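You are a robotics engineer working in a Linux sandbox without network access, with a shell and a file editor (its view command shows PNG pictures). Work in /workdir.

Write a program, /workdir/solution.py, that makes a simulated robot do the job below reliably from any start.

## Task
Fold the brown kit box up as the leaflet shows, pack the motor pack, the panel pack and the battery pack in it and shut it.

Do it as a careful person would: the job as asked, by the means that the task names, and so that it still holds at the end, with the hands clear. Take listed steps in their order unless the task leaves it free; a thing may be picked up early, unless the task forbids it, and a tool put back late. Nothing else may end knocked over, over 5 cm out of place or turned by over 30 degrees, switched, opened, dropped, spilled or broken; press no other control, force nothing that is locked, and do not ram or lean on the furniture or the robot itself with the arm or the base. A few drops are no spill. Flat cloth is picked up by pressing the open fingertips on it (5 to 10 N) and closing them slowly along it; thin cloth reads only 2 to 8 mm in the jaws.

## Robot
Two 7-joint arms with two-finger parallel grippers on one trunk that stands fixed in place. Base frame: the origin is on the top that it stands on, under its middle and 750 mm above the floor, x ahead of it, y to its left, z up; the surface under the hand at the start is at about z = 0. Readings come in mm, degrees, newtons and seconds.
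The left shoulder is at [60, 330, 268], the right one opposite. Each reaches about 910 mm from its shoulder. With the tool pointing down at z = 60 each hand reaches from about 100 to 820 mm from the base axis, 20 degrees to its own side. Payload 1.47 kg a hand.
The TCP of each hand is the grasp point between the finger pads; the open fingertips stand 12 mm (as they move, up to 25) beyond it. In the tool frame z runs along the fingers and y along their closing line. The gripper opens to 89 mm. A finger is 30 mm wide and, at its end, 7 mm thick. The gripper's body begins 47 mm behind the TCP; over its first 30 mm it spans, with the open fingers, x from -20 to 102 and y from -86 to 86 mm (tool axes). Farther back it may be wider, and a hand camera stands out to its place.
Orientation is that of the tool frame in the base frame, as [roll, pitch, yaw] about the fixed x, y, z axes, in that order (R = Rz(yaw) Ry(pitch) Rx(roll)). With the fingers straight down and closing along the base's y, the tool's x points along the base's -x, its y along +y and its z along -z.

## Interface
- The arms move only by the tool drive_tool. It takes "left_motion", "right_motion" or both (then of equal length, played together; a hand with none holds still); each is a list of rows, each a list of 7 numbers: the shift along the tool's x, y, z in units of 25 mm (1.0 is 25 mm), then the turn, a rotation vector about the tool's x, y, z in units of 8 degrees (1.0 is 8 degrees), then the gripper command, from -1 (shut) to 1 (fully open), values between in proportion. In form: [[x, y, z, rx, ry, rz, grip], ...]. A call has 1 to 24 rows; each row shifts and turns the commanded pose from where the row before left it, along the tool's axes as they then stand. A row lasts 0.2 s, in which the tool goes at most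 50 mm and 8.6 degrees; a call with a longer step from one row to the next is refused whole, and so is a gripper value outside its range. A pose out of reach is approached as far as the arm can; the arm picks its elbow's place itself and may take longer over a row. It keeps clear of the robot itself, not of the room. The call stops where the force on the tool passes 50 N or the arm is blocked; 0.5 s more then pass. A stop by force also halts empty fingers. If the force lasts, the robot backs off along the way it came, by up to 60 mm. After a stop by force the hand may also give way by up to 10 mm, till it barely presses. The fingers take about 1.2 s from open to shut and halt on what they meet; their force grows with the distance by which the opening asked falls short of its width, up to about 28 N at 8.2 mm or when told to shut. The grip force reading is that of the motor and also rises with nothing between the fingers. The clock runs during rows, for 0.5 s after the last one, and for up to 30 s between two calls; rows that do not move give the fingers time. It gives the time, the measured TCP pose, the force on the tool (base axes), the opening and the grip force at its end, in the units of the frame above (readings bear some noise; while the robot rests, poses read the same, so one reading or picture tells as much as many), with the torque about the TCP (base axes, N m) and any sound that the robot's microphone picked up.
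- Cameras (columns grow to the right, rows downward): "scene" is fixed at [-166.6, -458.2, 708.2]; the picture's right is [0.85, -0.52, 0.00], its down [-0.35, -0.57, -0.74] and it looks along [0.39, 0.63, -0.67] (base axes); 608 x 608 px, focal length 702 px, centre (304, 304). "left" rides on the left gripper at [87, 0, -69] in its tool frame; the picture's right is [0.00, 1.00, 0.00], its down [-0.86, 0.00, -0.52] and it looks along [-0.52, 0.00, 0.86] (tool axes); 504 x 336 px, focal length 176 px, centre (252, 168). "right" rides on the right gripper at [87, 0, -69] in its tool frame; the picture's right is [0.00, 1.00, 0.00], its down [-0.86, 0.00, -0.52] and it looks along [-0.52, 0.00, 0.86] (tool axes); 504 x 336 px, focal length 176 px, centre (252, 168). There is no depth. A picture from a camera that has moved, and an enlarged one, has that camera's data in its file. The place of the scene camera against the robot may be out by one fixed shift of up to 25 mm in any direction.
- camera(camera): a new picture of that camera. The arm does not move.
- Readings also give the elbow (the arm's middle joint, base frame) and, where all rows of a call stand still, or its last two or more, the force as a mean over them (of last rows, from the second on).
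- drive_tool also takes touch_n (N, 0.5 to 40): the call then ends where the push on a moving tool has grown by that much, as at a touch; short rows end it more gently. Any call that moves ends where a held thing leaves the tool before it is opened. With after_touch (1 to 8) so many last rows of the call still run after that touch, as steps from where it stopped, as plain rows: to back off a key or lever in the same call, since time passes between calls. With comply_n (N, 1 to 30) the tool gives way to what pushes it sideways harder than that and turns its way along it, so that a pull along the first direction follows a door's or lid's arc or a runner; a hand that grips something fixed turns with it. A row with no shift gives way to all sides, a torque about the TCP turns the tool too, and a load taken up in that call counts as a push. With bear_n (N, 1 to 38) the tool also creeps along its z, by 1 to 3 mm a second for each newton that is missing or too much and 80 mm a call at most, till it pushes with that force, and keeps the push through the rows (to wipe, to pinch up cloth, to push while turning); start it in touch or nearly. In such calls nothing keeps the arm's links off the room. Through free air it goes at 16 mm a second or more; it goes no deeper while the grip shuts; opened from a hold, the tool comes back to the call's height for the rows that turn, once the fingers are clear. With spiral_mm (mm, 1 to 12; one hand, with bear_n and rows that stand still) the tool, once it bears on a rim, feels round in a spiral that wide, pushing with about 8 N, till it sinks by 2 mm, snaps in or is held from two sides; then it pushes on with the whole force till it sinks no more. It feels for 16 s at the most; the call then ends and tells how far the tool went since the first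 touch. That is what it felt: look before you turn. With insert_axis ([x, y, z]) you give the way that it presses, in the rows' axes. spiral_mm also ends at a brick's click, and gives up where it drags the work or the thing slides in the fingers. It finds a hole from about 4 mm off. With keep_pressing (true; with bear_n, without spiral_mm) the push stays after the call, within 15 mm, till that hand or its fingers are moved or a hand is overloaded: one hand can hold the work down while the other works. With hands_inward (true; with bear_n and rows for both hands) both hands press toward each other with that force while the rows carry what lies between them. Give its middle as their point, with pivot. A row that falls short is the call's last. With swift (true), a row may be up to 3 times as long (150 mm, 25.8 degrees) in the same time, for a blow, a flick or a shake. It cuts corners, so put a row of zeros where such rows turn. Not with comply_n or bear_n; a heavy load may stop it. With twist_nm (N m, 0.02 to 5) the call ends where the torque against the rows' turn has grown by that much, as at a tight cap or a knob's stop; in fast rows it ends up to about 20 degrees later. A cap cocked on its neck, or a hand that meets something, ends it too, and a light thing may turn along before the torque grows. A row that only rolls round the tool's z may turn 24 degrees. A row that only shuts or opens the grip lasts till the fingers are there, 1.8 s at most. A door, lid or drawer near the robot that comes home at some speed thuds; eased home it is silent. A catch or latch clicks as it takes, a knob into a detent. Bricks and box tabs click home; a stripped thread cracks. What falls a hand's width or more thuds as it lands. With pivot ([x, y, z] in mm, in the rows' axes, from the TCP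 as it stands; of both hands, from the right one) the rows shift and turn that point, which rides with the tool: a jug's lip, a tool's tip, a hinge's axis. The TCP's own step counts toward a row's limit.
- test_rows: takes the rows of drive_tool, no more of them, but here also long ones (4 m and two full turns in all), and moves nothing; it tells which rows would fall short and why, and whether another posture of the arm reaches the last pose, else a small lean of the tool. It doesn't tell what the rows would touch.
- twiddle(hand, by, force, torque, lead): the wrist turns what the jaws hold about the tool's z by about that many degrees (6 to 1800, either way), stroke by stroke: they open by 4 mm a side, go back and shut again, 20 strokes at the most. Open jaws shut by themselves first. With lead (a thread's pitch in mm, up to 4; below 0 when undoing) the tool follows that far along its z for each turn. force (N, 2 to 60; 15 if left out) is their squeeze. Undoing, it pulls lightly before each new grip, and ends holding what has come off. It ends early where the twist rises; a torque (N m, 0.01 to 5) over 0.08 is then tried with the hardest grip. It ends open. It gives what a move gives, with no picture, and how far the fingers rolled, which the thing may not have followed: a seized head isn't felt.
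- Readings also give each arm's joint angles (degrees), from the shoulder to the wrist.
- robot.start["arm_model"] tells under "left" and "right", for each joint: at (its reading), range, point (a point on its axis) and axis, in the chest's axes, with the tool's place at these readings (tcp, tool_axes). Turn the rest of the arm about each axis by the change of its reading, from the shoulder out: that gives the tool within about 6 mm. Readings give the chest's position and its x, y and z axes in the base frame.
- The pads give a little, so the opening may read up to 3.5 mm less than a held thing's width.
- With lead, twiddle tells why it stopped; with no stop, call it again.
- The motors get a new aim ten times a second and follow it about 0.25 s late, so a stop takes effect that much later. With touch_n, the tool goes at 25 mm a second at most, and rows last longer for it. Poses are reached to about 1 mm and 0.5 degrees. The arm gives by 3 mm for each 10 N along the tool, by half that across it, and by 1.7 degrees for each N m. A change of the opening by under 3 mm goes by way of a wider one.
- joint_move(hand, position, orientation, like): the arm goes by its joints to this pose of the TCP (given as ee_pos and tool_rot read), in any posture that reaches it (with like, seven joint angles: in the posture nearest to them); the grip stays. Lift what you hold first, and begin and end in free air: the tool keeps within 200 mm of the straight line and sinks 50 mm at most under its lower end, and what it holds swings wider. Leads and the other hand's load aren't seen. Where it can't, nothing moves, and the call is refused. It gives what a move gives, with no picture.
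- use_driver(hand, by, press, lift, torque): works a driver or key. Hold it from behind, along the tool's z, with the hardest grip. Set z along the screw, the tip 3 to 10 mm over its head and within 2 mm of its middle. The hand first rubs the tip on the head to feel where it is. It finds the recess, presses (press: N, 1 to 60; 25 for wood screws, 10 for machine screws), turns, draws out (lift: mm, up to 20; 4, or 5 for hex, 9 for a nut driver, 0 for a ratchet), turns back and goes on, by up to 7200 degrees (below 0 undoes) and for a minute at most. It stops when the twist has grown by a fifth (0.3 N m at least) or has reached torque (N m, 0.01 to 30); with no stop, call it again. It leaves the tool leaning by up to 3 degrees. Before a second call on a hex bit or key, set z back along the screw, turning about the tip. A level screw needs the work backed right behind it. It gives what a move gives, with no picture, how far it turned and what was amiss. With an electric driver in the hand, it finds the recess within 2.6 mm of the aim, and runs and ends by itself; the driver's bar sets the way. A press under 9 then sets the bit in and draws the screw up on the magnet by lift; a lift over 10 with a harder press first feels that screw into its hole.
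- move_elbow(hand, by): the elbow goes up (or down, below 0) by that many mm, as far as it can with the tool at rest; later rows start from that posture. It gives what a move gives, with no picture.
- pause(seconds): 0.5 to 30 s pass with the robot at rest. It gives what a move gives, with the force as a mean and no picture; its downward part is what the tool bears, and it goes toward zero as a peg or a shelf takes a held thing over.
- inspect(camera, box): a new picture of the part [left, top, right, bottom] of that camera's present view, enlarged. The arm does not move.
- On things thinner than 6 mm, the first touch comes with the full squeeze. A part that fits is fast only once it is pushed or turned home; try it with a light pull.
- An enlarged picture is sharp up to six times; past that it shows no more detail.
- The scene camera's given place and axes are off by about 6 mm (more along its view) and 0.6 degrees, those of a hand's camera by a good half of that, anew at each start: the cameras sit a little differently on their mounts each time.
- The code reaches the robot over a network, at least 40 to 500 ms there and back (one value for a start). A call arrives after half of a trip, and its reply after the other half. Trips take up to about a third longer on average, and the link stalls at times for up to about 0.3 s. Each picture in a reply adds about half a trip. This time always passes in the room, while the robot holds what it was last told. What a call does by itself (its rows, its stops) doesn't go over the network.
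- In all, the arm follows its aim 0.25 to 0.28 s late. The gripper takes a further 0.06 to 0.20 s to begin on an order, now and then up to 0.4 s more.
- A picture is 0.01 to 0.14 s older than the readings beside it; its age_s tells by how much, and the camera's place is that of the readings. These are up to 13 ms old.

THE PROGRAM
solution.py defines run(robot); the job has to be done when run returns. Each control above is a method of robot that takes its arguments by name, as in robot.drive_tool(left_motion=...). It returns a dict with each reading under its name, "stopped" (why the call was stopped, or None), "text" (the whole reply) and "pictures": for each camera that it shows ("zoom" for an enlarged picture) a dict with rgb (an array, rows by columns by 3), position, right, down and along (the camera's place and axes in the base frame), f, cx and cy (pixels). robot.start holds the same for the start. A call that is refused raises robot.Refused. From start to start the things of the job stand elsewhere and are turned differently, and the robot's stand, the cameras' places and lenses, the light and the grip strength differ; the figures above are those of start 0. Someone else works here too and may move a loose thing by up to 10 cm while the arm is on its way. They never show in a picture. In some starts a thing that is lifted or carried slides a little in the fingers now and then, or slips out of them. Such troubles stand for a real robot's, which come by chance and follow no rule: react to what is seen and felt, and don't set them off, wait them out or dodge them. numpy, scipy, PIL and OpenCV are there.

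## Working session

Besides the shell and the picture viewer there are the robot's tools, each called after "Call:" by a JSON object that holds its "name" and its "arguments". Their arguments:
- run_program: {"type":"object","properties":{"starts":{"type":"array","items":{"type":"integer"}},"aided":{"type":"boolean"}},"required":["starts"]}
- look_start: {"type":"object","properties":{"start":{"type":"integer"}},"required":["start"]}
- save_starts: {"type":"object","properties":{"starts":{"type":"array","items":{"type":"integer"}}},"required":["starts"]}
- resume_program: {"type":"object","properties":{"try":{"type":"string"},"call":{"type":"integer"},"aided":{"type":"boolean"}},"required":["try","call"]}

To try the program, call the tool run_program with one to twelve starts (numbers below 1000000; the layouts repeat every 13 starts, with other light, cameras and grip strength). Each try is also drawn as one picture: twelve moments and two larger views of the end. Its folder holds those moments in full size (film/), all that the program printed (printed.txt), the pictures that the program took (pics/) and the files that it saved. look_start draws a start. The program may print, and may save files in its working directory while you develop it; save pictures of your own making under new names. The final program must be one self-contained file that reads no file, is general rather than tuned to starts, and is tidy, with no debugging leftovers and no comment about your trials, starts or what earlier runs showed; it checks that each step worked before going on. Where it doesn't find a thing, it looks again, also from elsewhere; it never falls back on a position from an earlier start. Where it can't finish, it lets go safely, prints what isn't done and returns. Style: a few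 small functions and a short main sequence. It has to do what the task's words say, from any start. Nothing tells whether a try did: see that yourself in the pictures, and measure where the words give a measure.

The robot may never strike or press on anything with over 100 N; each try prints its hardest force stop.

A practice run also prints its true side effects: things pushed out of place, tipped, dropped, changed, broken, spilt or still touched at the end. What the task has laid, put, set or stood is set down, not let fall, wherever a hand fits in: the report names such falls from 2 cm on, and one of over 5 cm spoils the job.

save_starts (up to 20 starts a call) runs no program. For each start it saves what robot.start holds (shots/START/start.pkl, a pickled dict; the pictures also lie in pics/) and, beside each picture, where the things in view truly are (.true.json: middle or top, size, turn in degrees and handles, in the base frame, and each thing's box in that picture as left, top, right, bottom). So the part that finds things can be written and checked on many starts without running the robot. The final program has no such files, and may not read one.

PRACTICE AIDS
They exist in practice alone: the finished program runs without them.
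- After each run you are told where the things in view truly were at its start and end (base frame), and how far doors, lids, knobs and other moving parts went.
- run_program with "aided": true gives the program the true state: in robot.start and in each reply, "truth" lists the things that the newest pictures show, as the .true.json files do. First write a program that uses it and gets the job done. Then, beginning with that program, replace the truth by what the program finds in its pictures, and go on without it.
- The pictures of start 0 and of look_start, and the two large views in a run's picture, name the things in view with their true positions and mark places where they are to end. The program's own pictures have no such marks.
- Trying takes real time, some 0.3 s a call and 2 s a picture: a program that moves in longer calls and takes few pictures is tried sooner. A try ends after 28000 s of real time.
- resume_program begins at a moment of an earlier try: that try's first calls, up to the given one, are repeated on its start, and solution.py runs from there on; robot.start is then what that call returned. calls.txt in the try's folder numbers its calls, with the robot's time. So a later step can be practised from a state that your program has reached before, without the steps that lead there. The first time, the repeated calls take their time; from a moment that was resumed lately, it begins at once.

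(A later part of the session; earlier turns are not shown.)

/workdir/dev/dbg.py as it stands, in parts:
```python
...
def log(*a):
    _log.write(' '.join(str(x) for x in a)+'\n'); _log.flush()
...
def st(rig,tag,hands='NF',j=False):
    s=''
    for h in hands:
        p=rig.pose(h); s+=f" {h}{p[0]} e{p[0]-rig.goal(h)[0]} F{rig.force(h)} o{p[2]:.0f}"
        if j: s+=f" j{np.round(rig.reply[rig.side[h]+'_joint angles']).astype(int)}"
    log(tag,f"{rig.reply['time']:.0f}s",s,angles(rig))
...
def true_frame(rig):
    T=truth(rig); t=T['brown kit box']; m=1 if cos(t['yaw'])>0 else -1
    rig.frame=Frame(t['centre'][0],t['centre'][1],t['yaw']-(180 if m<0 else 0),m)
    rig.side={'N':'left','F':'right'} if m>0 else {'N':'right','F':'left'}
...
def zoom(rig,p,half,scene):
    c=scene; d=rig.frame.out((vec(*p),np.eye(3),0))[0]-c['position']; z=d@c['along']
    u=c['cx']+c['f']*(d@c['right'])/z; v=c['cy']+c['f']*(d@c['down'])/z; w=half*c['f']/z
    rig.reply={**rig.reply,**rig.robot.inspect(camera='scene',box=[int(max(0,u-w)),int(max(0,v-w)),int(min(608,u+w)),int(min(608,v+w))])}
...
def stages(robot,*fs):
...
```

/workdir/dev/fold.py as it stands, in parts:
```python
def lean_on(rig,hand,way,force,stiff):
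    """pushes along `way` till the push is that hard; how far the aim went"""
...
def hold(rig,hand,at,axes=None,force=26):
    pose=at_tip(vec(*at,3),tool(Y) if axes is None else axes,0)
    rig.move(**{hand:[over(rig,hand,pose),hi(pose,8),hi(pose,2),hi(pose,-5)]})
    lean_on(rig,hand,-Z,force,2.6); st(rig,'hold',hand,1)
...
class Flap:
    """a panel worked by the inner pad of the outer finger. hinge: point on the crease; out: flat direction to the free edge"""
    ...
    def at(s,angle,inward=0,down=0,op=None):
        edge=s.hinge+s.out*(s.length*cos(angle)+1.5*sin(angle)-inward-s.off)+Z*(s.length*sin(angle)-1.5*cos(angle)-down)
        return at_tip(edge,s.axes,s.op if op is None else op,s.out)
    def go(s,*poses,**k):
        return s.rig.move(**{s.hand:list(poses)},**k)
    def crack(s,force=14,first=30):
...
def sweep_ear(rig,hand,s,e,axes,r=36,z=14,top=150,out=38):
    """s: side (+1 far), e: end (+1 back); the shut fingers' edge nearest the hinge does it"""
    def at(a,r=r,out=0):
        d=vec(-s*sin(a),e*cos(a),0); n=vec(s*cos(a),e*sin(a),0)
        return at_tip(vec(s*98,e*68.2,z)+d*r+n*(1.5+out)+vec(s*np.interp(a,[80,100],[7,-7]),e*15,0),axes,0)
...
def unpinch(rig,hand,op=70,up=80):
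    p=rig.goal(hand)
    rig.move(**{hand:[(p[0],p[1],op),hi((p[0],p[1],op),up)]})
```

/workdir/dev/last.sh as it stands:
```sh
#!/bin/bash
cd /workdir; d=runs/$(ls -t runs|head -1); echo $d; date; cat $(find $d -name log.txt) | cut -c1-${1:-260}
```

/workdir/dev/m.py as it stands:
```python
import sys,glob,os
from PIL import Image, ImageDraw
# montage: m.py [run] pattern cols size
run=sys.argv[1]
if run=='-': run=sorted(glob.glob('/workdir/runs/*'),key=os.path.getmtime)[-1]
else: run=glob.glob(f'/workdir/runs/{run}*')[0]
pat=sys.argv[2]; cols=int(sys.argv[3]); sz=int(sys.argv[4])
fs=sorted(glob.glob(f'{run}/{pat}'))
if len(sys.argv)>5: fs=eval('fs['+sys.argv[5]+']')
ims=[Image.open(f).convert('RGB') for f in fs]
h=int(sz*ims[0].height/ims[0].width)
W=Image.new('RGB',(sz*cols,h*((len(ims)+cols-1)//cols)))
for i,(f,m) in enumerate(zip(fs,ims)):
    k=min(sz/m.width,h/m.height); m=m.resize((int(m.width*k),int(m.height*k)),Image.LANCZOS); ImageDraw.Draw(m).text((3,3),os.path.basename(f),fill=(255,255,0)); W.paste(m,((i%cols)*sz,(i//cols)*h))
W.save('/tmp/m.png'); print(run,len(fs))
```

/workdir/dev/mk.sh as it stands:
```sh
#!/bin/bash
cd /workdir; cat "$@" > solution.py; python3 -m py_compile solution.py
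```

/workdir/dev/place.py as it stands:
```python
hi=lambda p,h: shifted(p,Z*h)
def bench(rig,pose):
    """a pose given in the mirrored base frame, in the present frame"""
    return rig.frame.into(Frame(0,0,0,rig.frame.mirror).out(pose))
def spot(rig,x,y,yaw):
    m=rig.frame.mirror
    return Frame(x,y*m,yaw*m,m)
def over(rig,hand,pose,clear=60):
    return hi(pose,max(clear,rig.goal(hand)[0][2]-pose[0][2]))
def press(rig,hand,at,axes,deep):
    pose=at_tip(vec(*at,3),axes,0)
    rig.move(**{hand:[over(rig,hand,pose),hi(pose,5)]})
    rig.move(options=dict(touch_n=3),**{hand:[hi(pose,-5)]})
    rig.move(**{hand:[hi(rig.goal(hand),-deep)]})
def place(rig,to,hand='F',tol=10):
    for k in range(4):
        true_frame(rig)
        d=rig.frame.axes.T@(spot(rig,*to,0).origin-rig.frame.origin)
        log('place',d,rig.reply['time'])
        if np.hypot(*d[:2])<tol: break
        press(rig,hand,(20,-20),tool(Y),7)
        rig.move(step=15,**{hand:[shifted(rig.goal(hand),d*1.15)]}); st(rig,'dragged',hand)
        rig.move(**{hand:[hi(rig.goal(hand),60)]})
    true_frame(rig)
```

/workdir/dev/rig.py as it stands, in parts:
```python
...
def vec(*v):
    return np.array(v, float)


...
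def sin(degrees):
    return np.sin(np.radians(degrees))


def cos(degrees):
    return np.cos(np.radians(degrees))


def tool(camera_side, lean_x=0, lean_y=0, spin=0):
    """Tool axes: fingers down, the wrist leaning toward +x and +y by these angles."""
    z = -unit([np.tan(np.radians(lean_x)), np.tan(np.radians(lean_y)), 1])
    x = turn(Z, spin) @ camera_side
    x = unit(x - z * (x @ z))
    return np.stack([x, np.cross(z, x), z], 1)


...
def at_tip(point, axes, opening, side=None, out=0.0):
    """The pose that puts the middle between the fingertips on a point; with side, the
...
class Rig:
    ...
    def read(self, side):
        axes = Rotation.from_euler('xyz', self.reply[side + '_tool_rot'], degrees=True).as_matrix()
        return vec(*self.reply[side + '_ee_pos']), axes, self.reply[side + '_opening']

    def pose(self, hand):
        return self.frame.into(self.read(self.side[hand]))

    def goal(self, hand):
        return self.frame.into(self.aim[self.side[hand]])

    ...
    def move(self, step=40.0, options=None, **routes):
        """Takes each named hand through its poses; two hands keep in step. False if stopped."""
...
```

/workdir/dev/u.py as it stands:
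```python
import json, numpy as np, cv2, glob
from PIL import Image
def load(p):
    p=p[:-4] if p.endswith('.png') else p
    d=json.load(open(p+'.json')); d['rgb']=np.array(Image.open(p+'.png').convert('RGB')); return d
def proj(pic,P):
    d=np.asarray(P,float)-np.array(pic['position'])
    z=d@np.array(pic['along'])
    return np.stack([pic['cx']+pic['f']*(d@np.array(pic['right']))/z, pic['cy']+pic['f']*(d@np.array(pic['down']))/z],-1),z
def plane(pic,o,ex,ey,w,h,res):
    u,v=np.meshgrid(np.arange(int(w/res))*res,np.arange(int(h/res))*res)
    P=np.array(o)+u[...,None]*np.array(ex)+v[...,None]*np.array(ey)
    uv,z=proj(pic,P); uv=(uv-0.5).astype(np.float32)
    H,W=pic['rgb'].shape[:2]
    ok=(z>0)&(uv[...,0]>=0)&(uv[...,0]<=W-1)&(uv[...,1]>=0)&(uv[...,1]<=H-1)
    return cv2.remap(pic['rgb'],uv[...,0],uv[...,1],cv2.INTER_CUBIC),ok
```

View /workdir/start0/pics/000_scene.png

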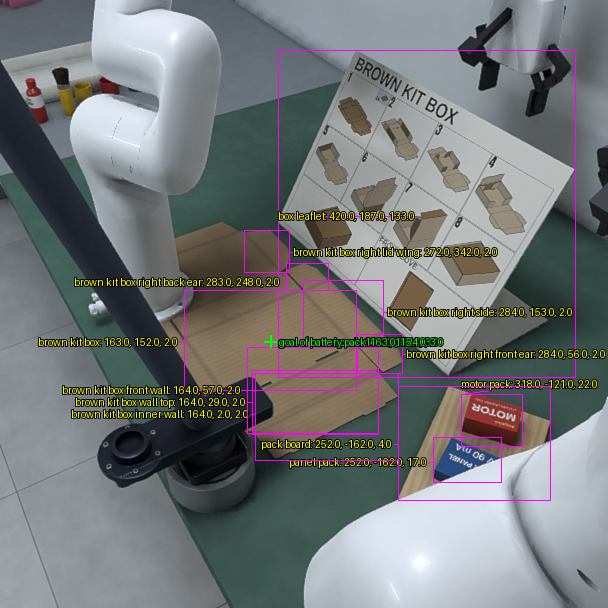

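```bash
cd /workdir; ls runs pics; ls runs/028_start3 runs/028_start3/*; cat runs/028_start3/calls.txt | cut -c1-120 | tail -30; cat dev/fam.py dev/kin.py dev/reach.py dev/pp.py
```

```text
pics:

runs:
002_start0
003_start2
004_start2
005_start3
006_start6
007_start3
008_start3
009_start3
010_start3
011_start3
012_start3
013_start3
014_start3
015_start8
016_start3
017_start3
018_start3
019_start3
020_start3
021_start3
022_start3
023_start3
024_start3
025_start3
026_start3
027_start3
028_start3
runs/028_start3/calls.txt
runs/028_start3/film.png
runs/028_start3/log.txt
runs/028_start3/printed.txt
runs/028_start3/solution.py

runs/028_start3:
calls.txt
film
film.png
log.txt
pics
printed.txt
solution.py

runs/028_start3/film:
00_0s.png
01_12s.png
02_18s.png
03_29s.png
04_47s.png
05_55s.png
06_65s.png
07_65s.png
08_78s.png
09_90s.png
10_95s.png
11_107s.png

runs/028_start3/pics:
047_scene.json
047_scene.png
072_zoom.json
072_zoom.png
26 46.5 s drive_tool
27 48.9 s drive_tool
28 51.2 s drive_tool
29 54.9 s drive_tool
30 57.4 s drive_tool
31 59.0 s drive_tool
32 60.2 s drive_tool
33 61.5 s drive_tool
34 63.3 s drive_tool
35 65.3 s drive_tool
36 65.4 s camera
37 68.4 s drive_tool
38 73.2 s joint_move
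39 75.2 s drive_tool
40 78.4 s drive_tool
41 80.4 s drive_tool
42 82.0 s drive_tool
43 82.8 s drive_tool
44 83.6 s drive_tool
45 84.5 s drive_tool
46 85.3 s drive_tool
47 86.1 s drive_tool
48 87.7 s drive_tool
49 89.9 s drive_tool
50 95.3 s drive_tool
51 97.9 s drive_tool
52 99.7 s drive_tool
53 104.4 s drive_tool
54 106.8 s drive_tool
55 106.9 s inspect
import sys; sys.path.insert(0,'/workdir/dev')
from kin import *
from rig import *
np.set_printoptions(precision=0,suppress=True,linewidth=200)
def fam(h,pose,q0,steps=range(-60,61,15)):
    a=Arm(h); rng=a.rng.copy(); a.rng=a.rng+np.array([-1,1])*1.0
    q=a.ik(pose[0],pose[1],np.radians(q0),200)
    if q is None: print('no ik'); return
    out=[]
    for sgn in (-1,1):
        p=q.copy()
        for k in range(0,60):
            if k%6==0 and (k or sgn>0):
                x,R,P,Ax=a.fk(p); m=np.degrees(np.minimum(p-rng[:,0],rng[:,1]-p)); out.append((sgn*k,np.degrees(p),P[3],P[5],m.min()))
            x,R,P,Ax=a.fk(p); J=np.r_[np.cross(Ax,x-P).T/300,Ax.T]; n=np.linalg.svd(J)[2][-1]
            if k==0: n=n*np.sign(n[0])*sgn
            else: n=n*np.sign(n@last)
            last=n; p2=a.ik(pose[0],pose[1],p+n*0.06)
            if p2 is None: break
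            p=p2
    for o in sorted(out,key=lambda o:o[0]):
        if o[4]>-3 and o[2][2]>400: print('  q',o[1],'elbow',o[2],'wrist',o[3],'margin %.0f'%o[4])
if __name__=='__main__':
    print(np.degrees(Arm('left').rng).T)
    B=Frame(180,148,7)
    for z in (0,120):
        print('near +y',z); fam('left',B.out(at_tip(vec(-145,-45,z),tool(Y,-5),45,-X)),[52,-21,41,175,34,25,155])
    print('near 90'); fam('left',B.out(at_tip(vec(-96,-45,25),tool(Y,-5),34,-X)),[52,-21,41,175,34,25,155])
    print('near -y'); fam('left',B.out(at_tip(vec(-145,-20,0),tool(-Y,-5),45,-X)),[90,-21,0,175,0,25,0])
import numpy as np, pickle
from scipy.spatial.transform import Rotation as Rot
S=pickle.load(open('/workdir/shots/0/start.pkl','rb'))
def rv(a,t):
    K=np.array([[0,-a[2],a[1]],[a[2],0,-a[0]],[-a[1],a[0],0]]); return np.eye(3)+np.sin(t)*K+(1-np.cos(t))*K@K
class Arm:
    def __init__(s,h):
        m=S['arm_model'][h]; s.at=np.radians(m['at']); s.rng=np.radians(m['range']); o=np.array([0,0,268.])
        s.pt=np.array(m['point'])+o; s.ax=np.array(m['axis']); s.ax/=np.linalg.norm(s.ax,axis=1)[:,None]; s.tcp=np.array(m['tcp'])+o; s.R0=np.array(m['tool_axes']).T
    def fk(s,q):
        R=np.eye(3); t=np.zeros(3); P=[];Ax=[]
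        for i in range(7):
            P.append(R@s.pt[i]+t); Ax.append(R@s.ax[i])
            r=rv(s.ax[i],q[i]-s.at[i]); t=t+R@(s.pt[i]-r@s.pt[i]); R=R@r
        return R@s.tcp+t,R@s.R0,np.array(P),np.array(Ax)
    def ik(s,p,R,q0,it=80):
        q=np.array(q0,float)
        for k in range(it):
            x,Q,P,Ax=s.fk(q); e=np.r_[(p-x)/300,Rot.from_matrix(R@Q.T).as_rotvec()]
            if np.linalg.norm(e)<1e-3: return q
            J=np.r_[np.cross(Ax,x-P).T/300,Ax.T]
            d=J.T@np.linalg.solve(J@J.T+1e-3*np.eye(6),e); d*=min(1,0.4/np.abs(d).max())
            q=np.clip(q+d,s.rng[:,0],s.rng[:,1])
        return None
def can(rig,hand,poses):
    side=rig.side[hand]
    r=rig.robot.test_rows(**{side+'_motion':rig.rows(side,[rig.frame.out(p) for p in poses])})
    return r['text']
def scan(rig,hand,cam,z,y,x0=240,op=0,lean=(0,0)):
    ax=tool(cam,*lean); g=rig.goal(hand)
    xs=np.arange(x0,x0-330,-15)
    t=can(rig,hand,[(vec(x0,y,150),ax,op),(vec(x0,y,z),ax,op)]+[(vec(x,y,z),ax,op) for x in xs])
    m=re.search(r'row (\d+): ([^;]*); short by ([\d.]+)',t)
    if not m: return 'ok' if 'short' not in t else t[:200]
    k=int(m.group(1)); why=m.group(2).replace('the arm would meet ','').replace("the robot's ",'').replace('the ','')[:14]
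    return f"{xs[k-3]+float(m.group(3)):.0f}:{why}" if k>2 else f"r{k}:{why}"
def run(robot):
    rig=Rig(robot)
    rig.move(N=[(vec(300,500,300),tool(X),0)],F=[(vec(280,-50,250),tool(Y),0)])
    log(can(rig,'F',[(vec(x,100,30),tool(Y),0) for x in (240,150,100,50)]))
    for name,cam in (('+y',Y),('+x',X),('-y',-Y),('-x',-X)):
        rig.swing('F',(vec(280,-50,250),tool(cam),0),[50,-25,0,135,0,70,{'+y':-40,'+x':50,'-y':140,'-x':-130}[name]])
        for z in (30,110):
            log('F',name,z,' | '.join(f"{y} {scan(rig,'F',cam,z,y)}" for y in (-150,-100,-50,0,50,100,150,200,260)))
    rig.move(F=[(vec(300,-300,300),tool(X),0),(vec(300,-500,300),tool(X),0)])
    for name,cam in (('+y',Y),('+x',X),('-y',-Y),('-x',-X)):
        rig.swing('N',(vec(280,50,250),tool(cam),0),[50,-25,0,135,0,70,{'+y':140,'+x':-110,'-y':-20,'-x':70}[name]])
        st(rig,name,'N',1)
        for z in (30,110):
            log('N',name,z,' | '.join(f"{y} {scan(rig,'N',cam,z,y)}" for y in (0,25,50,75,100,125,150,175,200)))
import sys,re; sys.path.insert(0,'/workdir/dev')
from kin import *
np.set_printoptions(precision=0,suppress=True,linewidth=200)
for h,q in zip(sys.argv[1::2],sys.argv[2::2]):
    a=Arm({'N':'left','F':'right'}[h]); x,R,P,Ax=a.fk(np.radians([float(v) for v in re.findall(r'-?\d+',q)]))
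    print(h,*P,'tcp',x,'cam',x+R@[87,0,-69])
```

```bash
cd /workdir
cat > dev/s3.py <<'E'
def near_ear(rig):
    true_frame(rig); st(rig,'start')
    sweep_ear(rig,'F',-1,-1,tool(Y,10,25),out=30)
def front_up(rig):
    true_frame(rig)
    ax=tool(X,8)
    rig.move(F=[at_tip(vec(0,-150,150),tool(Y,spin=45),45),at_tip(vec(55,-160,120),tool(-X),45)]); st(rig,'F over','F',1)
    rig.move(N=[hi(rig.goal('N'),15)])
    hold(rig,'N',(66,42),ax)
    true_frame(rig)
    f=Flap(rig,'F',vec(55,-71.5,1.5),-Y,103.5,-X); f.crack(10,25)
    for part in (np.arange(12,50,6),np.arange(54,91,6)):
        f.go(*[f.at(a,1.5,np.interp(a,[50,80],[7,11])) for a in part]); st(rig,'up','F')
    zoom(rig,(0,-50,30),130,rig.scene)
    f.go(*[f.at(a,0,11) for a in (80,70,60,50,45)],f.at(45,-10,11)); st(rig,'back','F')
    f.go(hi(f.at(45,-10,11),60)); st(rig,'free','F')
def run(robot):
    stages(robot,near_ear,front_up)
E
dev/mk.sh dev/rig.py dev/dbg.py dev/place.py dev/fold.py dev/s2.py dev/s3.py; cat runs/028_start3/log.txt | cut -c1-220 | tail -14; cat dev/maps.py
```

```text
F over 78s  F[-89.8 -41.6 144.3] e[0. 0. 0.] F[ 0.1 -0.  -0.4] o45 j[ 70  -2  14 134   1  48 -13] fbe=76 ffe=78 fs=75 box[1 0 2] 0 t0
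table 80s  F[-130.3   -3.1   25.3] e[1.4 1.9 2. ] F[-0.2 -2.7  5.3] o45 j[ 78  19  13 131 -18  31   8] fbe=76 ffe=78 fs=75 box[1 0 2] 0 t0
edge 82s  F[-120.8   -3.6   25.6] e[-2.2  1.4  0.3] F[-5.2  0.4  1.4] o46 fbe=76 ffe=78 fs=75 box[ 2 -1  2] 0 t0
lean 4 10.6 86s  F[-115.7   -4.5   25.5] e[-7.7  0.5  0.2] F[-12.4  -1.8   2.9] o48 fbe=76 ffe=78 fs=75 box[ 7 -2  2] 0 t0
  dz 0.0 off 7.4 more 9.2
first 88s  F[-107.3   -6.1   49.5] e[-5.1 -1.1 -0.4] F[-9.2 -1.   0.9] o47 ns=30 fbe=76 ffe=78 fs=74 box[ 9 -2  2] 0 t0
released 90s  F[-121.2   -4.8   26.6] e[0. 0. 0.] F[ 0.4  0.1 -0.1] o45 ns=9 fbe=76 ffe=78 fs=74 box[ 9 -2  2] 0 t0
folded 95s  F[-54.6  -3.2  47.8] e[-6.2  1.8  6. ] F[-10.7  -6.   14.4] o26 j[ 76  17   9 130 -31  34  13] nbe=-24 nfe=-24 ns=146 fbe=76 ffe=78 fs=74 box[ 9 -3  1] 0 t0
left 98s  F[-90.   -5.2 132.2] e[0. 0. 0.] F[ 1.3  0.7 -0.4] o40 nbe=-10 nfe=-10 ns=75 fbe=76 ffe=78 fs=74 box[ 9 -3  2] 0 t0
   ! right hand out of reach, approached as far as the arm can: row 6 (row 6: the arm would meet the robot's body; short by 4.0 mm and 0.0 degrees)
beside 100s  F[-130.9  -99.7   72.8] e[0. 0. 0.] F[-0.1  0.7  0.4] o0 j[ 71  11  14 130   3  61 -15] nbe=-10 nfe=-10 ns=75 fbe=76 ffe=78 fs=74 box[ 8 -3  2] 0 t0
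ear in 104s  F[-72.4 -50.3  37.5] e[-4.6 -5.7  0.9] F[-10.1  -7.6   3.7] o0 j[112  30 -35 116  22  65 -35] fw=-3 nbe=-4 nfe=12 ns=110 fbe=76 ffe=78 fs=74 box[35 20  2] -6 t1
ear out 107s  F[-70.5 -97.3 108.6] e[0. 0. 0.] F[-0.2  1.1 -0.3] o0 nbe=-7 nfe=2 ns=75 fbe=76 ffe=78 fs=74 box[38 11  2] 1 t0
==== near_half done, calls 18
import sys; sys.path.insert(0,'/workdir/dev')
from u import *
import pickle
res=2.0; X0,X1,Y0,Y1=-300,700,-700,700
ims=[]
for n in range(13):
    pics=[load(f) for f in sorted(glob.glob(f'/workdir/shots/{n}/pics/*.png'))]
    T={}
    for f in glob.glob(f'/workdir/shots/{n}/pics/*.true.json'):
        for t in json.load(open(f))['things']: T[t['name']]=t
    m=1 if np.cos(np.radians(T['brown kit box']['yaw']))>0 else -1
    # image: up=+x, left=+y (canonical)
    out=np.zeros((int((X1-X0)/res),int((Y1-Y0)/res),3),np.uint8)
    for p in sorted(pics,key=lambda p:-p['f']):
        im,ok=plane(p,(X1,Y1*m,0),(0,-m,0),(-1,0,0),Y1-Y0,X1-X0,res)
        if p['f']<400: 
            ok&=out.sum(2)==0
        out[ok]=im[ok]
    px=lambda x,y:(int((Y1-y)/res),int((X1-x)/res))
    for k,c in (('brown kit box',(255,255,0)),('pack board',(255,128,0)),('box leaflet',(255,0,255)),('motor pack',(255,0,0)),('panel pack',(0,0,255)),('battery pack',(0,255,0))):
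        if k not in T: continue
        t=T[k]; a=np.radians(t['yaw']); R=np.array([[np.cos(a),-np.sin(a)],[np.sin(a),np.cos(a)]])
        P=[R@(np.array(t['size'][:2])*s/2)+t['centre'][:2] for s in ((1,1),(1,-1),(-1,-1),(-1,1))]
        cv2.polylines(out,[np.array([px(p[0],p[1]*m) for p in P])],True,c,2)
        if k in('pack board','box leaflet'): print(n,k,[(int(p[0]),int(p[1]*m)) for p in P])
    for c,r in (((0,0),50),((60,330),63),((60,-330),63)): cv2.circle(out,px(*c),int(r/res),(0,255,255),2)
    cv2.putText(out,str(n),(10,40),0,1.4,(255,255,255),3)
    ims.append(cv2.resize(out,None,fx=.7,fy=.7,interpolation=cv2.INTER_AREA))
ims+= [ims[0]*0]*3
Image.fromarray(np.vstack([np.hstack(ims[i:i+4]) for i in range(0,16,4)])).save('/tmp/maps.png')
```

Call:
{"name": "resume_program", "arguments": {"try": "028_start3", "call": 51, "aided": true}}

```text
start 3: the program ran to its end; ended at 100 s after 3 calls; force stops 0; side effects: kit box is still touched; picture: runs/029_start3/film.png
truly, at the start (base frame, mm): brown kit box middle [174.0, 145.0, 2.0], turned -12.0 degrees; motor pack middle [197.0, -169.0, 22.0], turned -63.0 degrees; brown kit box inside top [174.0, 147.0, 3.0], turned -12.0 degrees; panel pack middle [270.0, -140.0, 17.0], turned -72.0 degrees; battery pack middle [342.0, -111.0, 18.0], turned -60.0 degrees; box leaflet middle [473.0, 211.0, 133.0], turned -81.0 degrees; brown kit box right back ear middle [312.0, 213.0, 2.0], turned to 0.0 degrees (shut 90.0, open 0.0); brown kit box right side middle [292.0, 120.0, 2.0], turned to 0.0 degrees (shut 90.0, open 0.0); brown kit box right lid wing middle [321.0, 307.0, 2.0], turned to 0.0 degrees (shut 90.0, open 0.0); pack board middle [270.0, -140.0, 4.0], turned -68.0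 degrees; brown kit box right front ear middle [272.0, 25.0, 2.0], turned to -0.0 degrees (shut 90.0, open 0.0); brown kit box back wall middle [194.0, 239.0, 2.0], turned to -0.0 degrees (shut 90.0, open 0.0); brown kit box lid middle [213.0, 327.0, 2.0], turned to 0.0 degrees (shut 90.0, open 0.0); brown kit box lid flap middle [231.0, 411.0, 2.0], turned to 0.0 degrees (shut 90.0, open 0.0); brown kit box front wall middle [154.0, 52.0, 2.0], turned to -0.0 degrees (shut 90.0, open 0.0); brown kit box wall top middle [148.0, 25.0, 2.0], turned to -0.0 degrees (shut 90.0, open 0.0)
truly, at the end (base frame, mm): brown kit box middle [196.0, 144.0, 2.0], turned 7.0 degrees; motor pack middle [197.0, -169.0, 22.0], turned -63.0 degrees; brown kit box inside top [196.0, 146.0, 3.0], turned 7.0 degrees; panel pack middle [270.0, -140.0, 17.0], turned -72.0 degrees; battery pack middle [342.0, -111.0, 18.0], turned -60.0 degrees; brown kit box right side middle [298.0, 156.0, 25.0], turned to 74.6 degrees (shut 90.0, open 0.0); brown kit box left front ear middle [100.0, 34.0, 23.0], turned to -11.2 degrees (shut 90.0, open 0.0); brown kit box right back ear middle [264.0, 228.0, 32.0], turned to 75.9 degrees (shut 90.0, open 0.0); brown kit box back wall middle [184.0, 239.0, 2.0], turned to 0.1 degrees (shut 90.0, open 0.0); brown kit box left side middle [94.0, 131.0, 25.0], turned to 74.7 degrees (shut 90.0, open 0.0); brown kit box front wall middle [208.0, 49.0, 2.0], turned to 0.1 degrees (shut 90.0, open 0.0); brown kit box wall top middle [211.0, 22.0, 2.0], turned to -0.0 degrees (shut 90.0, open 0.0); brown kit box inner wall middle [214.0, -5.0, 2.0], turned to -0.0 degrees (shut 90.0, open 0.0); brown kit box left back ear middle [77.0, 225.0, 23.0], turned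 to -11.2 degrees (shut 90.0, open 0.0); brown kit box lid middle [173.0, 329.0, 2.0], turned to -0.1 degrees (shut 90.0, open 0.0); brown kit box right lid wing middle [282.0, 345.0, 2.0], turned to 0.1 degrees (shut 90.0, open 0.0)
truly, parts that move: brown kit box right back ear turns from 90 (shut) to 0 (open) degrees: 0 at the start, 0 to 75.9 on the way, 75.9 at the end; brown kit box right side turns from 90 (shut) to 0 (open) degrees: 0 at the start, 0 to 74.7 on the way, 74.6 at the end; brown kit box right lid wing turns from 90 (shut) to 0 (open) degrees: 0 at the start, 0 to 0.1 on the way, 0.1 at the end; brown kit box right front ear turns from 90 (shut) to 0 (open) degrees: -0 at the start, -0 to 78 on the way, 78 at the end; brown kit box back wall turns from 90 (shut) to 0 (open) degrees: -0 at the start, -0 to 0.2 on the way, 0.1 at the end; brown kit box lid turns from 90 (shut) to 0 (open) degrees: 0 at the start, -0.1 to 0 on the way, -0.1 at the end; brown kit box lid flap turns from 90 (shut) to 0 (open) degrees: 0 at the start, 0 to 0 on the way, 0 at the end; brown kit box front wall turns from 90 (shut) to 0 (open) degrees: -0 at the start, -0 to 0.1 on the way, 0.1 at the end
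```

```bash
cd /workdir; dev/last.sh 230; python3 dev/maps.py | grep board; python3 dev/m.py - 'pics/*zoom.png' 2 600
```

```text
runs/029_start3
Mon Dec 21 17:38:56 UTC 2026
start 97s  N[56.9  5.3 28.8] e[0. 0. 0.] F[ 4.8  2.3 18.2] o0 F[-97.4  -1.5 132.1] e[0. 0. 0.] F[ 0.3 -0.1  0.1] o40 nbe=-11 nfe=-11 ns=75 fbe=76 ffe=78 fs=75 box[0 0 2] 0 t0
   ! right hand out of reach, approached as far as the arm can: row 8 (row 8: the arm would meet the robot's body; short by 32.0 mm and 0.0 degrees)
FAILED a pose was out of reach
at 100s  N[56.8  5.3 28.8] e[-0.1  0.   0. ] F[ 4.3  1.3 18.6] o0 j[101 -24 -73 165 -31  34  86] F[-133.2  -99.5   72.4] e[0. 0. 0.] F[ 0.2 -0.2  0.5] o0 j[ 74  14  11 126   2  66 -15] nbe=-11 nfe=-11 ns=75 fbe=76 ffe=78 fs=75 box
0 pack board [(115, -170), (319, -43), (388, -153), (184, -280)]
1 pack board [(274, -140), (344, -369), (219, -407), (149, -178)]
2 pack board [(285, -521), (83, -651), (12, -542), (214, -412)]
3 pack board [(405, -155), (183, -245), (134, -124), (356, -34)]
4 pack board [(7, -465), (243, -419), (268, -546), (32, -592)]
5 pack board [(5, -115), (244, -140), (230, -270), (-8, -245)]
6 pack board [(75, -704), (248, -537), (158, -443), (-14, -610)]
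8 pack board [(123, -74), (136, -314), (266, -307), (253, -67)]
9 pack board [(14, -262), (254, -257), (251, -127), (11, -132)]
10 pack board [(240, -262), (215, -23), (85, -37), (110, -276)]
11 pack board [(294, -222), (55, -252), (39, -123), (278, -93)]
12 pack board [(236, -424), (446, -541), (383, -655), (173, -538)]
/workdir/runs/029_start3 1
```

```bash
cd /workdir; python3 - <<'E'
import re
s=open('dev/s3.py').read()
a=s.index('def near_ear'); b=s.index('def front_up')
s=s[:a]+'''def near_ear(rig):
    true_frame(rig); st(rig,'start')
    def at(a,r=34):
        d=vec(sin(a),-cos(a),0); n=vec(-cos(a),-sin(a),0); lean=np.interp(a,[30,80],[22,6]); z=np.interp(a,[30,80],[26,16])
        return at_tip(vec(-98,-68.2,z)+d*r+n*1.5+vec(-np.interp(a,[80,100],[7,-7])-np.interp(a,[0,50],[8,0]),-15,0),tool(Y,lean),0)
    p=lambda x,y: at_tip(vec(x,y,26),tool(Y,22),0)
    rig.move(F=[over(rig,'F',p(-140,-72),70),p(-140,-72)]); st(rig,'beside','F',1)
    rig.move(F=[p(-122,-88),at(0)],step=10); st(rig,'at0','F')
    rig.move(F=[at(a) for a in (10,20,30)]); st(rig,'30','F')
    rig.move(F=[at(a) for a in (40,50,60)]); st(rig,'60','F')
    rig.move(F=[at(a) for a in np.r_[np.arange(72,150,12),150,150]]); st(rig,'ear in','F',1)
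    rig.move(F=[at(a) for a in np.arange(135,55,-15)]+[at(60),hi(at(60),70)]); st(rig,'ear out','F')
'''+s[b:]
open('dev/s3.py','w').write(s)
E
dev/mk.sh dev/rig.py dev/dbg.py dev/place.py dev/fold.py dev/s2.py dev/s3.py
```

```text
(no output)
```

Call:
{"name": "resume_program", "arguments": {"try": "028_start3", "call": 51, "aided": true}}

```text
start 3: the program ran to its end; ended at 106 s after 7 calls; force stops 1, the hardest at 56 N; side effects: kit box left front ear is still touched; picture: runs/030_start3/film.png
truly, at the start (base frame, mm): brown kit box middle [174.0, 145.0, 2.0], turned -12.0 degrees; motor pack middle [197.0, -169.0, 22.0], turned -63.0 degrees; brown kit box inside top [174.0, 147.0, 3.0], turned -12.0 degrees; panel pack middle [270.0, -140.0, 17.0], turned -72.0 degrees; battery pack middle [342.0, -111.0, 18.0], turned -60.0 degrees; box leaflet middle [473.0, 211.0, 133.0], turned -81.0 degrees; brown kit box right back ear middle [312.0, 213.0, 2.0], turned to 0.0 degrees (shut 90.0, open 0.0); brown kit box right side middle [292.0, 120.0, 2.0], turned to 0.0 degrees (shut 90.0, open 0.0); brown kit box right lid wing middle [321.0, 307.0, 2.0], turned to 0.0 degrees (shut 90.0, open 0.0); pack board middle [270.0, -140.0, 4.0], turned -68.0 degrees; brown kit box right front ear middle [272.0, 25.0, 2.0], turned to -0.0 degrees (shut 90.0, open 0.0); brown kit box back wall middle [194.0, 239.0, 2.0], turned to -0.0 degrees (shut 90.0, open 0.0); brown kit box lid middle [213.0, 327.0, 2.0], turned to 0.0 degrees (shut 90.0, open 0.0); brown kit box lid flap middle [231.0, 411.0, 2.0], turned to 0.0 degrees (shut 90.0, open 0.0); brown kit box front wall middle [154.0, 52.0, 2.0], turned to -0.0 degrees (shut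 90.0, open 0.0); brown kit box wall top middle [148.0, 25.0, 2.0], turned to -0.0 degrees (shut 90.0, open 0.0)
truly, at the end (base frame, mm): brown kit box middle [221.0, 166.0, 2.0], turned 10.0 degrees; motor pack middle [197.0, -169.0, 22.0], turned -63.0 degrees; brown kit box inside top [221.0, 168.0, 3.0], turned 10.0 degrees; panel pack middle [270.0, -140.0, 17.0], turned -72.0 degrees; battery pack middle [342.0, -111.0, 18.0], turned -60.0 degrees; brown kit box left front ear middle [150.0, 57.0, 27.0], turned to 21.9 degrees (shut 90.0, open 0.0); brown kit box right side middle [322.0, 184.0, 25.0], turned to 74.4 degrees (shut 90.0, open 0.0); brown kit box right front ear middle [308.0, 106.0, 33.0], turned to 77.9 degrees (shut 90.0, open 0.0); brown kit box front wall middle [238.0, 72.0, 2.0], turned to -0.3 degrees (shut 90.0, open 0.0); brown kit box right back ear middle [284.0, 253.0, 32.0], turned to 75.7 degrees (shut 90.0, open 0.0); brown kit box left side middle [122.0, 149.0, 26.0], turned to 81.8 degrees (shut 90.0, open 0.0); brown kit box wall top middle [242.0, 45.0, 2.0], turned to 0.8 degrees (shut 90.0, open 0.0); brown kit box back wall middle [204.0, 260.0, 2.0], turned to 0.1 degrees (shut 90.0, open 0.0); brown kit box inner wall middle [247.0, 18.0, 2.0], turned to 0.5 degrees (shut 90.0, open 0.0); brown kit box left back ear middle [101.0, 241.0, 25.0], turned to -10.6 degrees (shut 90.0, open 0.0); brown kit box lid middle [188.0, 349.0, 2.0], turned to -0.0 degrees (shut 90.0, open 0.0)
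truly, parts that move: brown kit box right back ear turns from 90 (shut) to 0 (open) degrees: 0 at the start, 0 to 75.9 on the way, 75.7 at the end; brown kit box right side turns from 90 (shut) to 0 (open) degrees: 0 at the start, 0 to 74.6 on the way, 74.4 at the end; brown kit box right lid wing turns from 90 (shut) to 0 (open) degrees: 0 at the start, 0 to 0.1 on the way, 0.1 at the end; brown kit box right front ear turns from 90 (shut) to 0 (open) degrees: -0 at the start, -0 to 78 on the way, 77.9 at the end; brown kit box back wall turns from 90 (shut) to 0 (open) degrees: -0 at the start, -0 to 1.9 on the way, 0.1 at the end; brown kit box lid turns from 90 (shut) to 0 (open) degrees: 0 at the start, -0.1 to 0 on the way, -0 at the end; brown kit box lid flap turns from 90 (shut) to 0 (open) degrees: 0 at the start, 0 to 0 on the way, 0 at the end; brown kit box front wall turns from 90 (shut) to 0 (open) degrees: -0 at the start, -7.1 to 0.1 on the way, -0.3 at the end
```

```bash
cd /workdir; dev/last.sh 230; python3 dev/m.py - 'pics/*zoom.png' 2 600
```

```text
runs/030_start3
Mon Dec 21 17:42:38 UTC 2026
start 97s  N[56.9  5.3 28.8] e[0. 0. 0.] F[ 4.8  2.3 18.2] o0 F[-97.4  -1.5 132.1] e[0. 0. 0.] F[ 0.3 -0.1  0.1] o40 nbe=-11 nfe=-11 ns=75 fbe=76 ffe=78 fs=75 box[0 0 2] 0 t0
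beside 100s  F[-130.7  -72.4   50.5] e[0. 0. 0.] F[ 0.3 -0.2  0.7] o0 j[ 68   9  10 139  29  43 -41] nbe=-11 nfe=-11 ns=75 fbe=76 ffe=78 fs=75 box[0 0 2] 0 t0
at0 102s  F[-105.7 -117.1   49.2] e[0. 0. 0.] F[-0.5 -0.8  0.8] o0 nbe=-11 nfe=10 ns=88 fbe=76 ffe=78 fs=75 box[0 0 2] 0 t0
30 103s  F[ -84.2 -112.8   47.8] e[0. 0. 0.] F[-0.8 -0.2 -0.2] o0 nbe=-11 nfe=34 ns=93 fbe=76 ffe=78 fs=75 box[0 0 2] 0 t0
60 104s  F[ -76.9 -108.9   45.1] e[-5.9 -7.4  1.3] F[-13.1 -15.4  12.6] o0 bw=2 fw=-7 nbe=-11 nfe=35 ns=102 fbe=76 ffe=78 fs=75 wt=6 box[1 2 4] 0 t2
   ! stopped in row 5 (right hand): the force on the tool passed its limit at 56 N (the readings are from after the stop); the commanded pose is now the measured one
FAILED stopped in row 5 (right hand): the force on the tool passed its limit at 56 N (the readings are from after the stop); the commanded pose is now the measured one
at 105s  N[60.9  7.3 30. ] e[0. 0. 0.] F[-0.3  0.3  0.1] o0 j[100 -23 -72 165 -31  34  87] F[-72.7 -96.4  42.9] e[0. 0. 0.] F[-0.8 -0.  -0.1] o1 j[ 68   6   8 144   9  34 -29] nbe=-11 nfe=22 ns=83 fbe=76 ffe=78 fs=74 box[27 19  2]
/workdir/runs/030_start3 1
```

```bash
cd /workdir; python3 - <<'E'
import re
s=open('dev/s3.py').read()
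a=s.index('def near_ear'); b=s.index('def front_up')
s=s[:a]+'''def near_ear(rig):
    true_frame(rig); st(rig,'start')
    def at(a):
        r=np.interp(a,[20,60],[27,36])
        d=vec(sin(a),-cos(a),0); n=vec(-cos(a),-sin(a),0); ax=tool(Y,np.interp(a,[60,110],[-12,6]),np.interp(a,[25,45,65,80],[20,10,2,0]))
        return at_tip(vec(-98,-68.2,14)+d*r+n*1.5+vec(-np.interp(a,[80,100],[7,-7]),-15,0),ax,0)
    p=lambda x,y,z: at_tip(vec(x,y,z),tool(Y,-12,20),0)
    rig.move(F=[over(rig,'F',p(-130,-75,45),50),p(-130,-75,45),p(-122,-78,14)]); st(rig,'beside','F',1)
    rig.move(F=[p(-114,-100,14),at(0)],step=10); st(rig,'at0','F')
    rig.move(F=[at(a) for a in (10,20,30)]); st(rig,'30','F')
    rig.move(F=[at(a) for a in (40,50,60)]); st(rig,'60','F')
    rig.move(F=[at(a) for a in np.r_[np.arange(72,150,12),150,150]]); st(rig,'ear in','F',1)
    rig.move(F=[at(a) for a in np.arange(135,55,-15)]+[at(60),hi(at(60),70)]); st(rig,'ear out','F')
'''+s[b:]
open('dev/s3.py','w').write(s)
E
dev/mk.sh dev/rig.py dev/dbg.py dev/place.py dev/fold.py dev/s2.py dev/s3.py
```

```text
(no output)
```

Call:
{"name": "resume_program", "arguments": {"try": "028_start3", "call": 51, "aided": true}}

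```text
start 3: the program ran to its end; ended at 130 s after 22 calls; force stops 0; side effects: kit box is still touched; picture: runs/031_start3/film.png
truly, at the start (base frame, mm): brown kit box middle [174.0, 145.0, 2.0], turned -12.0 degrees; motor pack middle [197.0, -169.0, 22.0], turned -63.0 degrees; brown kit box inside top [174.0, 147.0, 3.0], turned -12.0 degrees; panel pack middle [270.0, -140.0, 17.0], turned -72.0 degrees; battery pack middle [342.0, -111.0, 18.0], turned -60.0 degrees; box leaflet middle [473.0, 211.0, 133.0], turned -81.0 degrees; brown kit box right back ear middle [312.0, 213.0, 2.0], turned to 0.0 degrees (shut 90.0, open 0.0); brown kit box right side middle [292.0, 120.0, 2.0], turned to 0.0 degrees (shut 90.0, open 0.0); brown kit box right lid wing middle [321.0, 307.0, 2.0], turned to 0.0 degrees (shut 90.0, open 0.0); pack board middle [270.0, -140.0, 4.0], turned -68.0 degrees; brown kit box right front ear middle [272.0, 25.0, 2.0], turned to -0.0 degrees (shut 90.0, open 0.0); brown kit box back wall middle [194.0, 239.0, 2.0], turned to -0.0 degrees (shut 90.0, open 0.0); brown kit box lid middle [213.0, 327.0, 2.0], turned to 0.0 degrees (shut 90.0, open 0.0); brown kit box lid flap middle [231.0, 411.0, 2.0], turned to 0.0 degrees (shut 90.0, open 0.0); brown kit box front wall middle [154.0, 52.0, 2.0], turned to -0.0 degrees (shut 90.0, open 0.0); brown kit box wall top middle [148.0, 25.0, 2.0], turned to -0.0 degrees (shut 90.0, open 0.0)
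truly, at the end (base frame, mm): brown kit box middle [196.0, 144.0, 2.0], turned 7.0 degrees; motor pack middle [197.0, -169.0, 22.0], turned -63.0 degrees; brown kit box inside top [196.0, 146.0, 3.0], turned 7.0 degrees; panel pack middle [270.0, -140.0, 17.0], turned -72.0 degrees; battery pack middle [342.0, -111.0, 18.0], turned -60.0 degrees; brown kit box right back ear middle [265.0, 227.0, 31.0], turned to 75.9 degrees (shut 90.0, open 0.0); brown kit box right side middle [299.0, 156.0, 25.0], turned to 74.5 degrees (shut 90.0, open 0.0); brown kit box back wall middle [185.0, 239.0, 2.0], turned to 0.2 degrees (shut 90.0, open 0.0); brown kit box right front ear middle [280.0, 79.0, 32.0], turned to 77.9 degrees (shut 90.0, open 0.0); brown kit box right lid wing middle [284.0, 345.0, 2.0], turned to 0.1 degrees (shut 90.0, open 0.0); brown kit box front wall middle [207.0, 49.0, 2.0], turned to 0.2 degrees (shut 90.0, open 0.0); brown kit box inner wall middle [214.0, -5.0, 2.0], turned to 0.4 degrees (shut 90.0, open 0.0); brown kit box wall top middle [211.0, 22.0, 2.0], turned to 0.2 degrees (shut 90.0, open 0.0); brown kit box lid middle [175.0, 329.0, 2.0], turned to -0.2 degrees (shut 90.0, open 0.0); brown kit box left side middle [94.0, 132.0, 25.0], turned to 73.3 degrees (shut 90.0, open 0.0); brown kit box left front ear middle [129.0, 59.0, 33.0], turned to 73.6 degrees (shut 90.0, open 0.0)
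truly, parts that move: brown kit box right back ear turns from 90 (shut) to 0 (open) degrees: 0 at the start, 0 to 75.9 on the way, 75.9 at the end; brown kit box right side turns from 90 (shut) to 0 (open) degrees: 0 at the start, 0 to 74.6 on the way, 74.5 at the end; brown kit box right lid wing turns from 90 (shut) to 0 (open) degrees: 0 at the start, 0 to 0.1 on the way, 0.1 at the end; brown kit box right front ear turns from 90 (shut) to 0 (open) degrees: -0 at the start, -0 to 78 on the way, 77.9 at the end; brown kit box back wall turns from 90 (shut) to 0 (open) degrees: -0 at the start, -0 to 0.3 on the way, 0.2 at the end; brown kit box lid turns from 90 (shut) to 0 (open) degrees: 0 at the start, -0.2 to 0 on the way, -0.2 at the end; brown kit box lid flap turns from 90 (shut) to 0 (open) degrees: 0 at the start, 0 to 0 on the way, 0 at the end; brown kit box front wall turns from 90 (shut) to 0 (open) degrees: -0 at the start, -0 to 13.8 on the way, 0.2 at the end
```

```bash
cd /workdir; dev/last.sh 230; python3 dev/m.py - 'pics/*zoom.png' 2 600
```

```text
runs/031_start3
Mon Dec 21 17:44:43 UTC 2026
start 97s  N[56.9  5.3 28.8] e[0. 0. 0.] F[ 4.8  2.3 18.2] o0 F[-97.4  -1.5 132.1] e[0. 0. 0.] F[ 0.3 -0.1  0.1] o40 nbe=-11 nfe=-11 ns=75 fbe=76 ffe=78 fs=75 box[0 0 2] 0 t0
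beside 99s  F[-127.1  -68.7   36.4] e[0. 0. 0.] F[ 0.2 -0.1  0.6] o0 j[ 81  19  13 127 -20  56  13] nbe=-11 nfe=-11 ns=75 fbe=76 ffe=78 fs=75 box[0 0 2] 0 t0
at0 101s  F[-110.5 -103.6   38.6] e[0. 0. 0.] F[-1.1  0.8 -0.7] o0 nbe=-11 nfe=12 ns=82 fbe=76 ffe=78 fs=75 box[0 0 2] 0 t0
30 102s  F[ -97.8 -101.7   36.5] e[0. 0. 0.] F[-1.2  0.  -0.5] o0 nbe=-11 nfe=30 ns=88 fbe=76 ffe=78 fs=75 box[0 0 2] 0 t0
60 103s  F[ -79.5 -100.5   38. ] e[0. 0. 0.] F[-0.8 -0.3  0.2] o0 nbe=-11 nfe=60 ns=86 fbe=76 ffe=78 fs=75 box[0 0 2] 0 t0
ear in 106s  F[-68.1 -53.   38. ] e[0. 0. 0.] F[ 0.7 -0.3 -0.3] o0 j[ 64  12  13 138   6  32 -25] nbe=-11 nfe=145 ns=74 fbe=76 ffe=78 fs=75 box[0 0 2] 0 t0
ear out 108s  F[ -78.8 -101.   108.7] e[0. 0. 0.] F[-0.2 -0.5  0. ] o0 nbe=-11 nfe=74 ns=73 fbe=76 ffe=78 fs=75 box[0 0 2] 0 t0
==== near_ear done, calls 6
F over 111s  F[  54.6 -159.4  143.9] e[0. 0. 0.] F[ 0.4  0.1 -0.5] o45 j[  79  -10  -22  142   -5   47 -126] nbe=-11 nfe=74 ns=73 fbe=76 ffe=78 fs=75 box[0 0 2] 0 t0
lean 2 2.2 116s  N[70.5 40.1 28.4] e[ 1.1 -1.9  8.4] F[-9.5  5.1 28.2] o0 nbe=-11 nfe=74 ns=73 fbe=76 ffe=78 fs=74 box[-1  0  2] 0 t0
hold 116s  N[70.5 40.1 28.4] e[ 1.1 -1.9  8.4] F[-9.5  5.1 28.2] o0 j[ 93 -31 -75 166 -45  39  68] nbe=-11 nfe=74 ns=73 fbe=76 ffe=78 fs=74 box[-1  0  2] 0 t0
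table 118s  F[  53.6 -162.2   25.1] e[-1.4 -0.6  1.8] F[-3.2 -2.8 10.7] o46 j[  79    7  -21  150   17   20 -144] nfe=74 ns=73 fbe=76 ffe=78 fs=74 box[0 0 2] 0 t0
edge 119s  F[  54.9 -153.5   25.3] e[-0.1 -4.9  0.2] F[-1.9 -8.6  9.1] o47 nfe=74 ns=73 fbe=76 ffe=78 fs=74 box[1 0 2] 0 t0
lean 0 0.0 119s  F[  54.9 -153.5   25.3] e[-0.1 -4.9  0.2] F[-1.9 -8.6  9.1] o47 nfe=74 ns=73 fbe=76 ffe=78 fs=74 box[1 0 2] 0 t0
  dz -0.2 off -0.4 more 6.4
first 121s  F[  54.8 -143.7   66.7] e[-0.2 -4.2 -2.3] F[ 0.9 -5.3 -0.1] o47 fw=14 iw=9 nfe=74 ns=73 fbe=76 ffe=78 fs=74 wt=10 box[1 0 2] 0 t0
released 122s  F[  55.9 -159.8   35.4] e[0. 0. 0.] F[0.4 0.1 0.4] o45 nfe=74 ns=73 fbe=76 ffe=78 fs=74 box[1 0 2] 0 t0
up 124s  F[  53.7 -119.7   96.6] e[0. 0. 0.] F[ 0.7 -0.6  1.4] o45 nbe=-11 nfe=74 ns=73 fbe=76 ffe=78 fs=74 box[1 0 2] 0 t0
up 126s  F[ 55.1 -52.4 119. ] e[0. 0. 0.] F[-0.1  0.6  0.4] o45 nbe=-11 nfe=74 ns=73 fbe=76 ffe=78 fs=74 box[1 0 2] 0 t0
back 128s  F[  53.8 -135.2   87.1] e[0. 0. 0.] F[ 0.1 -0.5  0.3] o45 nfe=74 ns=73 fbe=76 ffe=78 fs=74 box[1 0 2] 0 t0
free 129s  F[  56.  -136.   148.9] e[0. 0. 0.] F[-0.2 -0.7  0.8] o45 nbe=-11 nfe=74 ns=73 fbe=76 ffe=78 fs=74 box[1 0 2] 0 t0
==== front_up done, calls 20
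/workdir/runs/031_start3 2
```

```bash
cd /workdir; python3 - <<'E'
import re
s=open('dev/s3.py').read()
b=s.index('def front_up')
s=s[:b]+'''def front_up(rig):
    true_frame(rig)
    ax=tool(X,8)
    rig.move(F=[at_tip(vec(0,-150,150),tool(Y,spin=45),45),at_tip(vec(55,-160,120),tool(-X),45)]); st(rig,'F over','F',1)
    hold(rig,'N',(66,42),ax)
    true_frame(rig)
    f=Flap(rig,'F',vec(55,-71.5,1.5),-Y,103.5,-X); at=f.at
    start=at(0,-7)
    f.go(hi(start,8),hi(start,3),hi(start,0)); st(rig,'table','F')
    f.go(at(0,6),step=4); st(rig,'edge','F')
    lean_on(rig,'F',Y,10,2.2)
    f.off=(at(0)[0]-rig.pose('F')[0])@f.out-1.5; more=(at(0)[0]-rig.goal('F')[0])@f.out; log('off',f.off,'more',more)
    for part in (np.arange(4,33,4),np.arange(36,61,6)):
        f.go(*[at(a,more*np.interp(a,[35,60],[1,.5])) for a in part]); st(rig,'up','F')
    f.go(*[at(a,-3) for a in (50,40,30,20)],at(18,-12),hi(at(18,-12),40)); st(rig,'back','F')
def roll(rig):
    true_frame(rig); x=25
    def up(a,gap=0):
        return at_tip(vec(x,-71.5-101*cos(a)-1.5*sin(a)-gap,101*sin(a)-12),tool(-X,0,-8),0,Y,7)
    def over_(b,r=38):
        y=-71.5+7*sin(b/2)+r*sin(b)-1.5*cos(b); z=49.3+7*cos(b/2)+r*cos(b)+1.5*sin(b)
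        op=np.interp(b,[0,60,100],[0,46,46]) if b<100 else y+73+np.interp(b,[100,130],[2,0])
        return at_tip(vec(x,y,z),tool(-X,0,np.interp(b,[30,90],[-8,0])),op,Y,np.interp(b,[80,100],[7,0]))
    rig.move(F=[hi(up(15,10),70),up(15,10)]); st(rig,'before','F')
    for part in (np.arange(18,55,6),np.arange(60,91,6)):
        rig.move(F=[up(a) for a in part]); st(rig,'up','F')
    for part in (np.arange(0,31,10),np.arange(40,61,10),np.arange(70,101,10),np.arange(110,131,7),np.arange(137,166,7)):
        rig.move(F=[over_(b) for b in part]); st(rig,f'roll {part[-1]}','F')
        if part[-1] in (60,165): zoom(rig,(0,-50,30),130,rig.scene)
    p=at_tip(vec(x,-68,12),tool(-X),0)
    rig.move(F=[p,p,p,p]); st(rig,'squeezed','F')
    unpinch(rig,'F',30); st(rig,'free','F')
def run(robot):
    stages(robot,front_up,roll)
'''
open('dev/s3.py','w').write(s)
E
dev/mk.sh dev/rig.py dev/dbg.py dev/place.py dev/fold.py dev/s2.py dev/s3.py; sed -n 50,62p runs/031_start3/calls.txt
```

```text
50 95.3 s drive_tool
51 97.1 s drive_tool
52 97.2 s camera
53 99.1 s drive_tool
54 100.9 s drive_tool
55 102.1 s drive_tool
56 103.3 s drive_tool
57 105.8 s drive_tool
58 108.2 s drive_tool
59 111.4 s drive_tool
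60 112.2 s drive_tool
61 114.2 s drive_tool
62 115.0 s drive_tool
```

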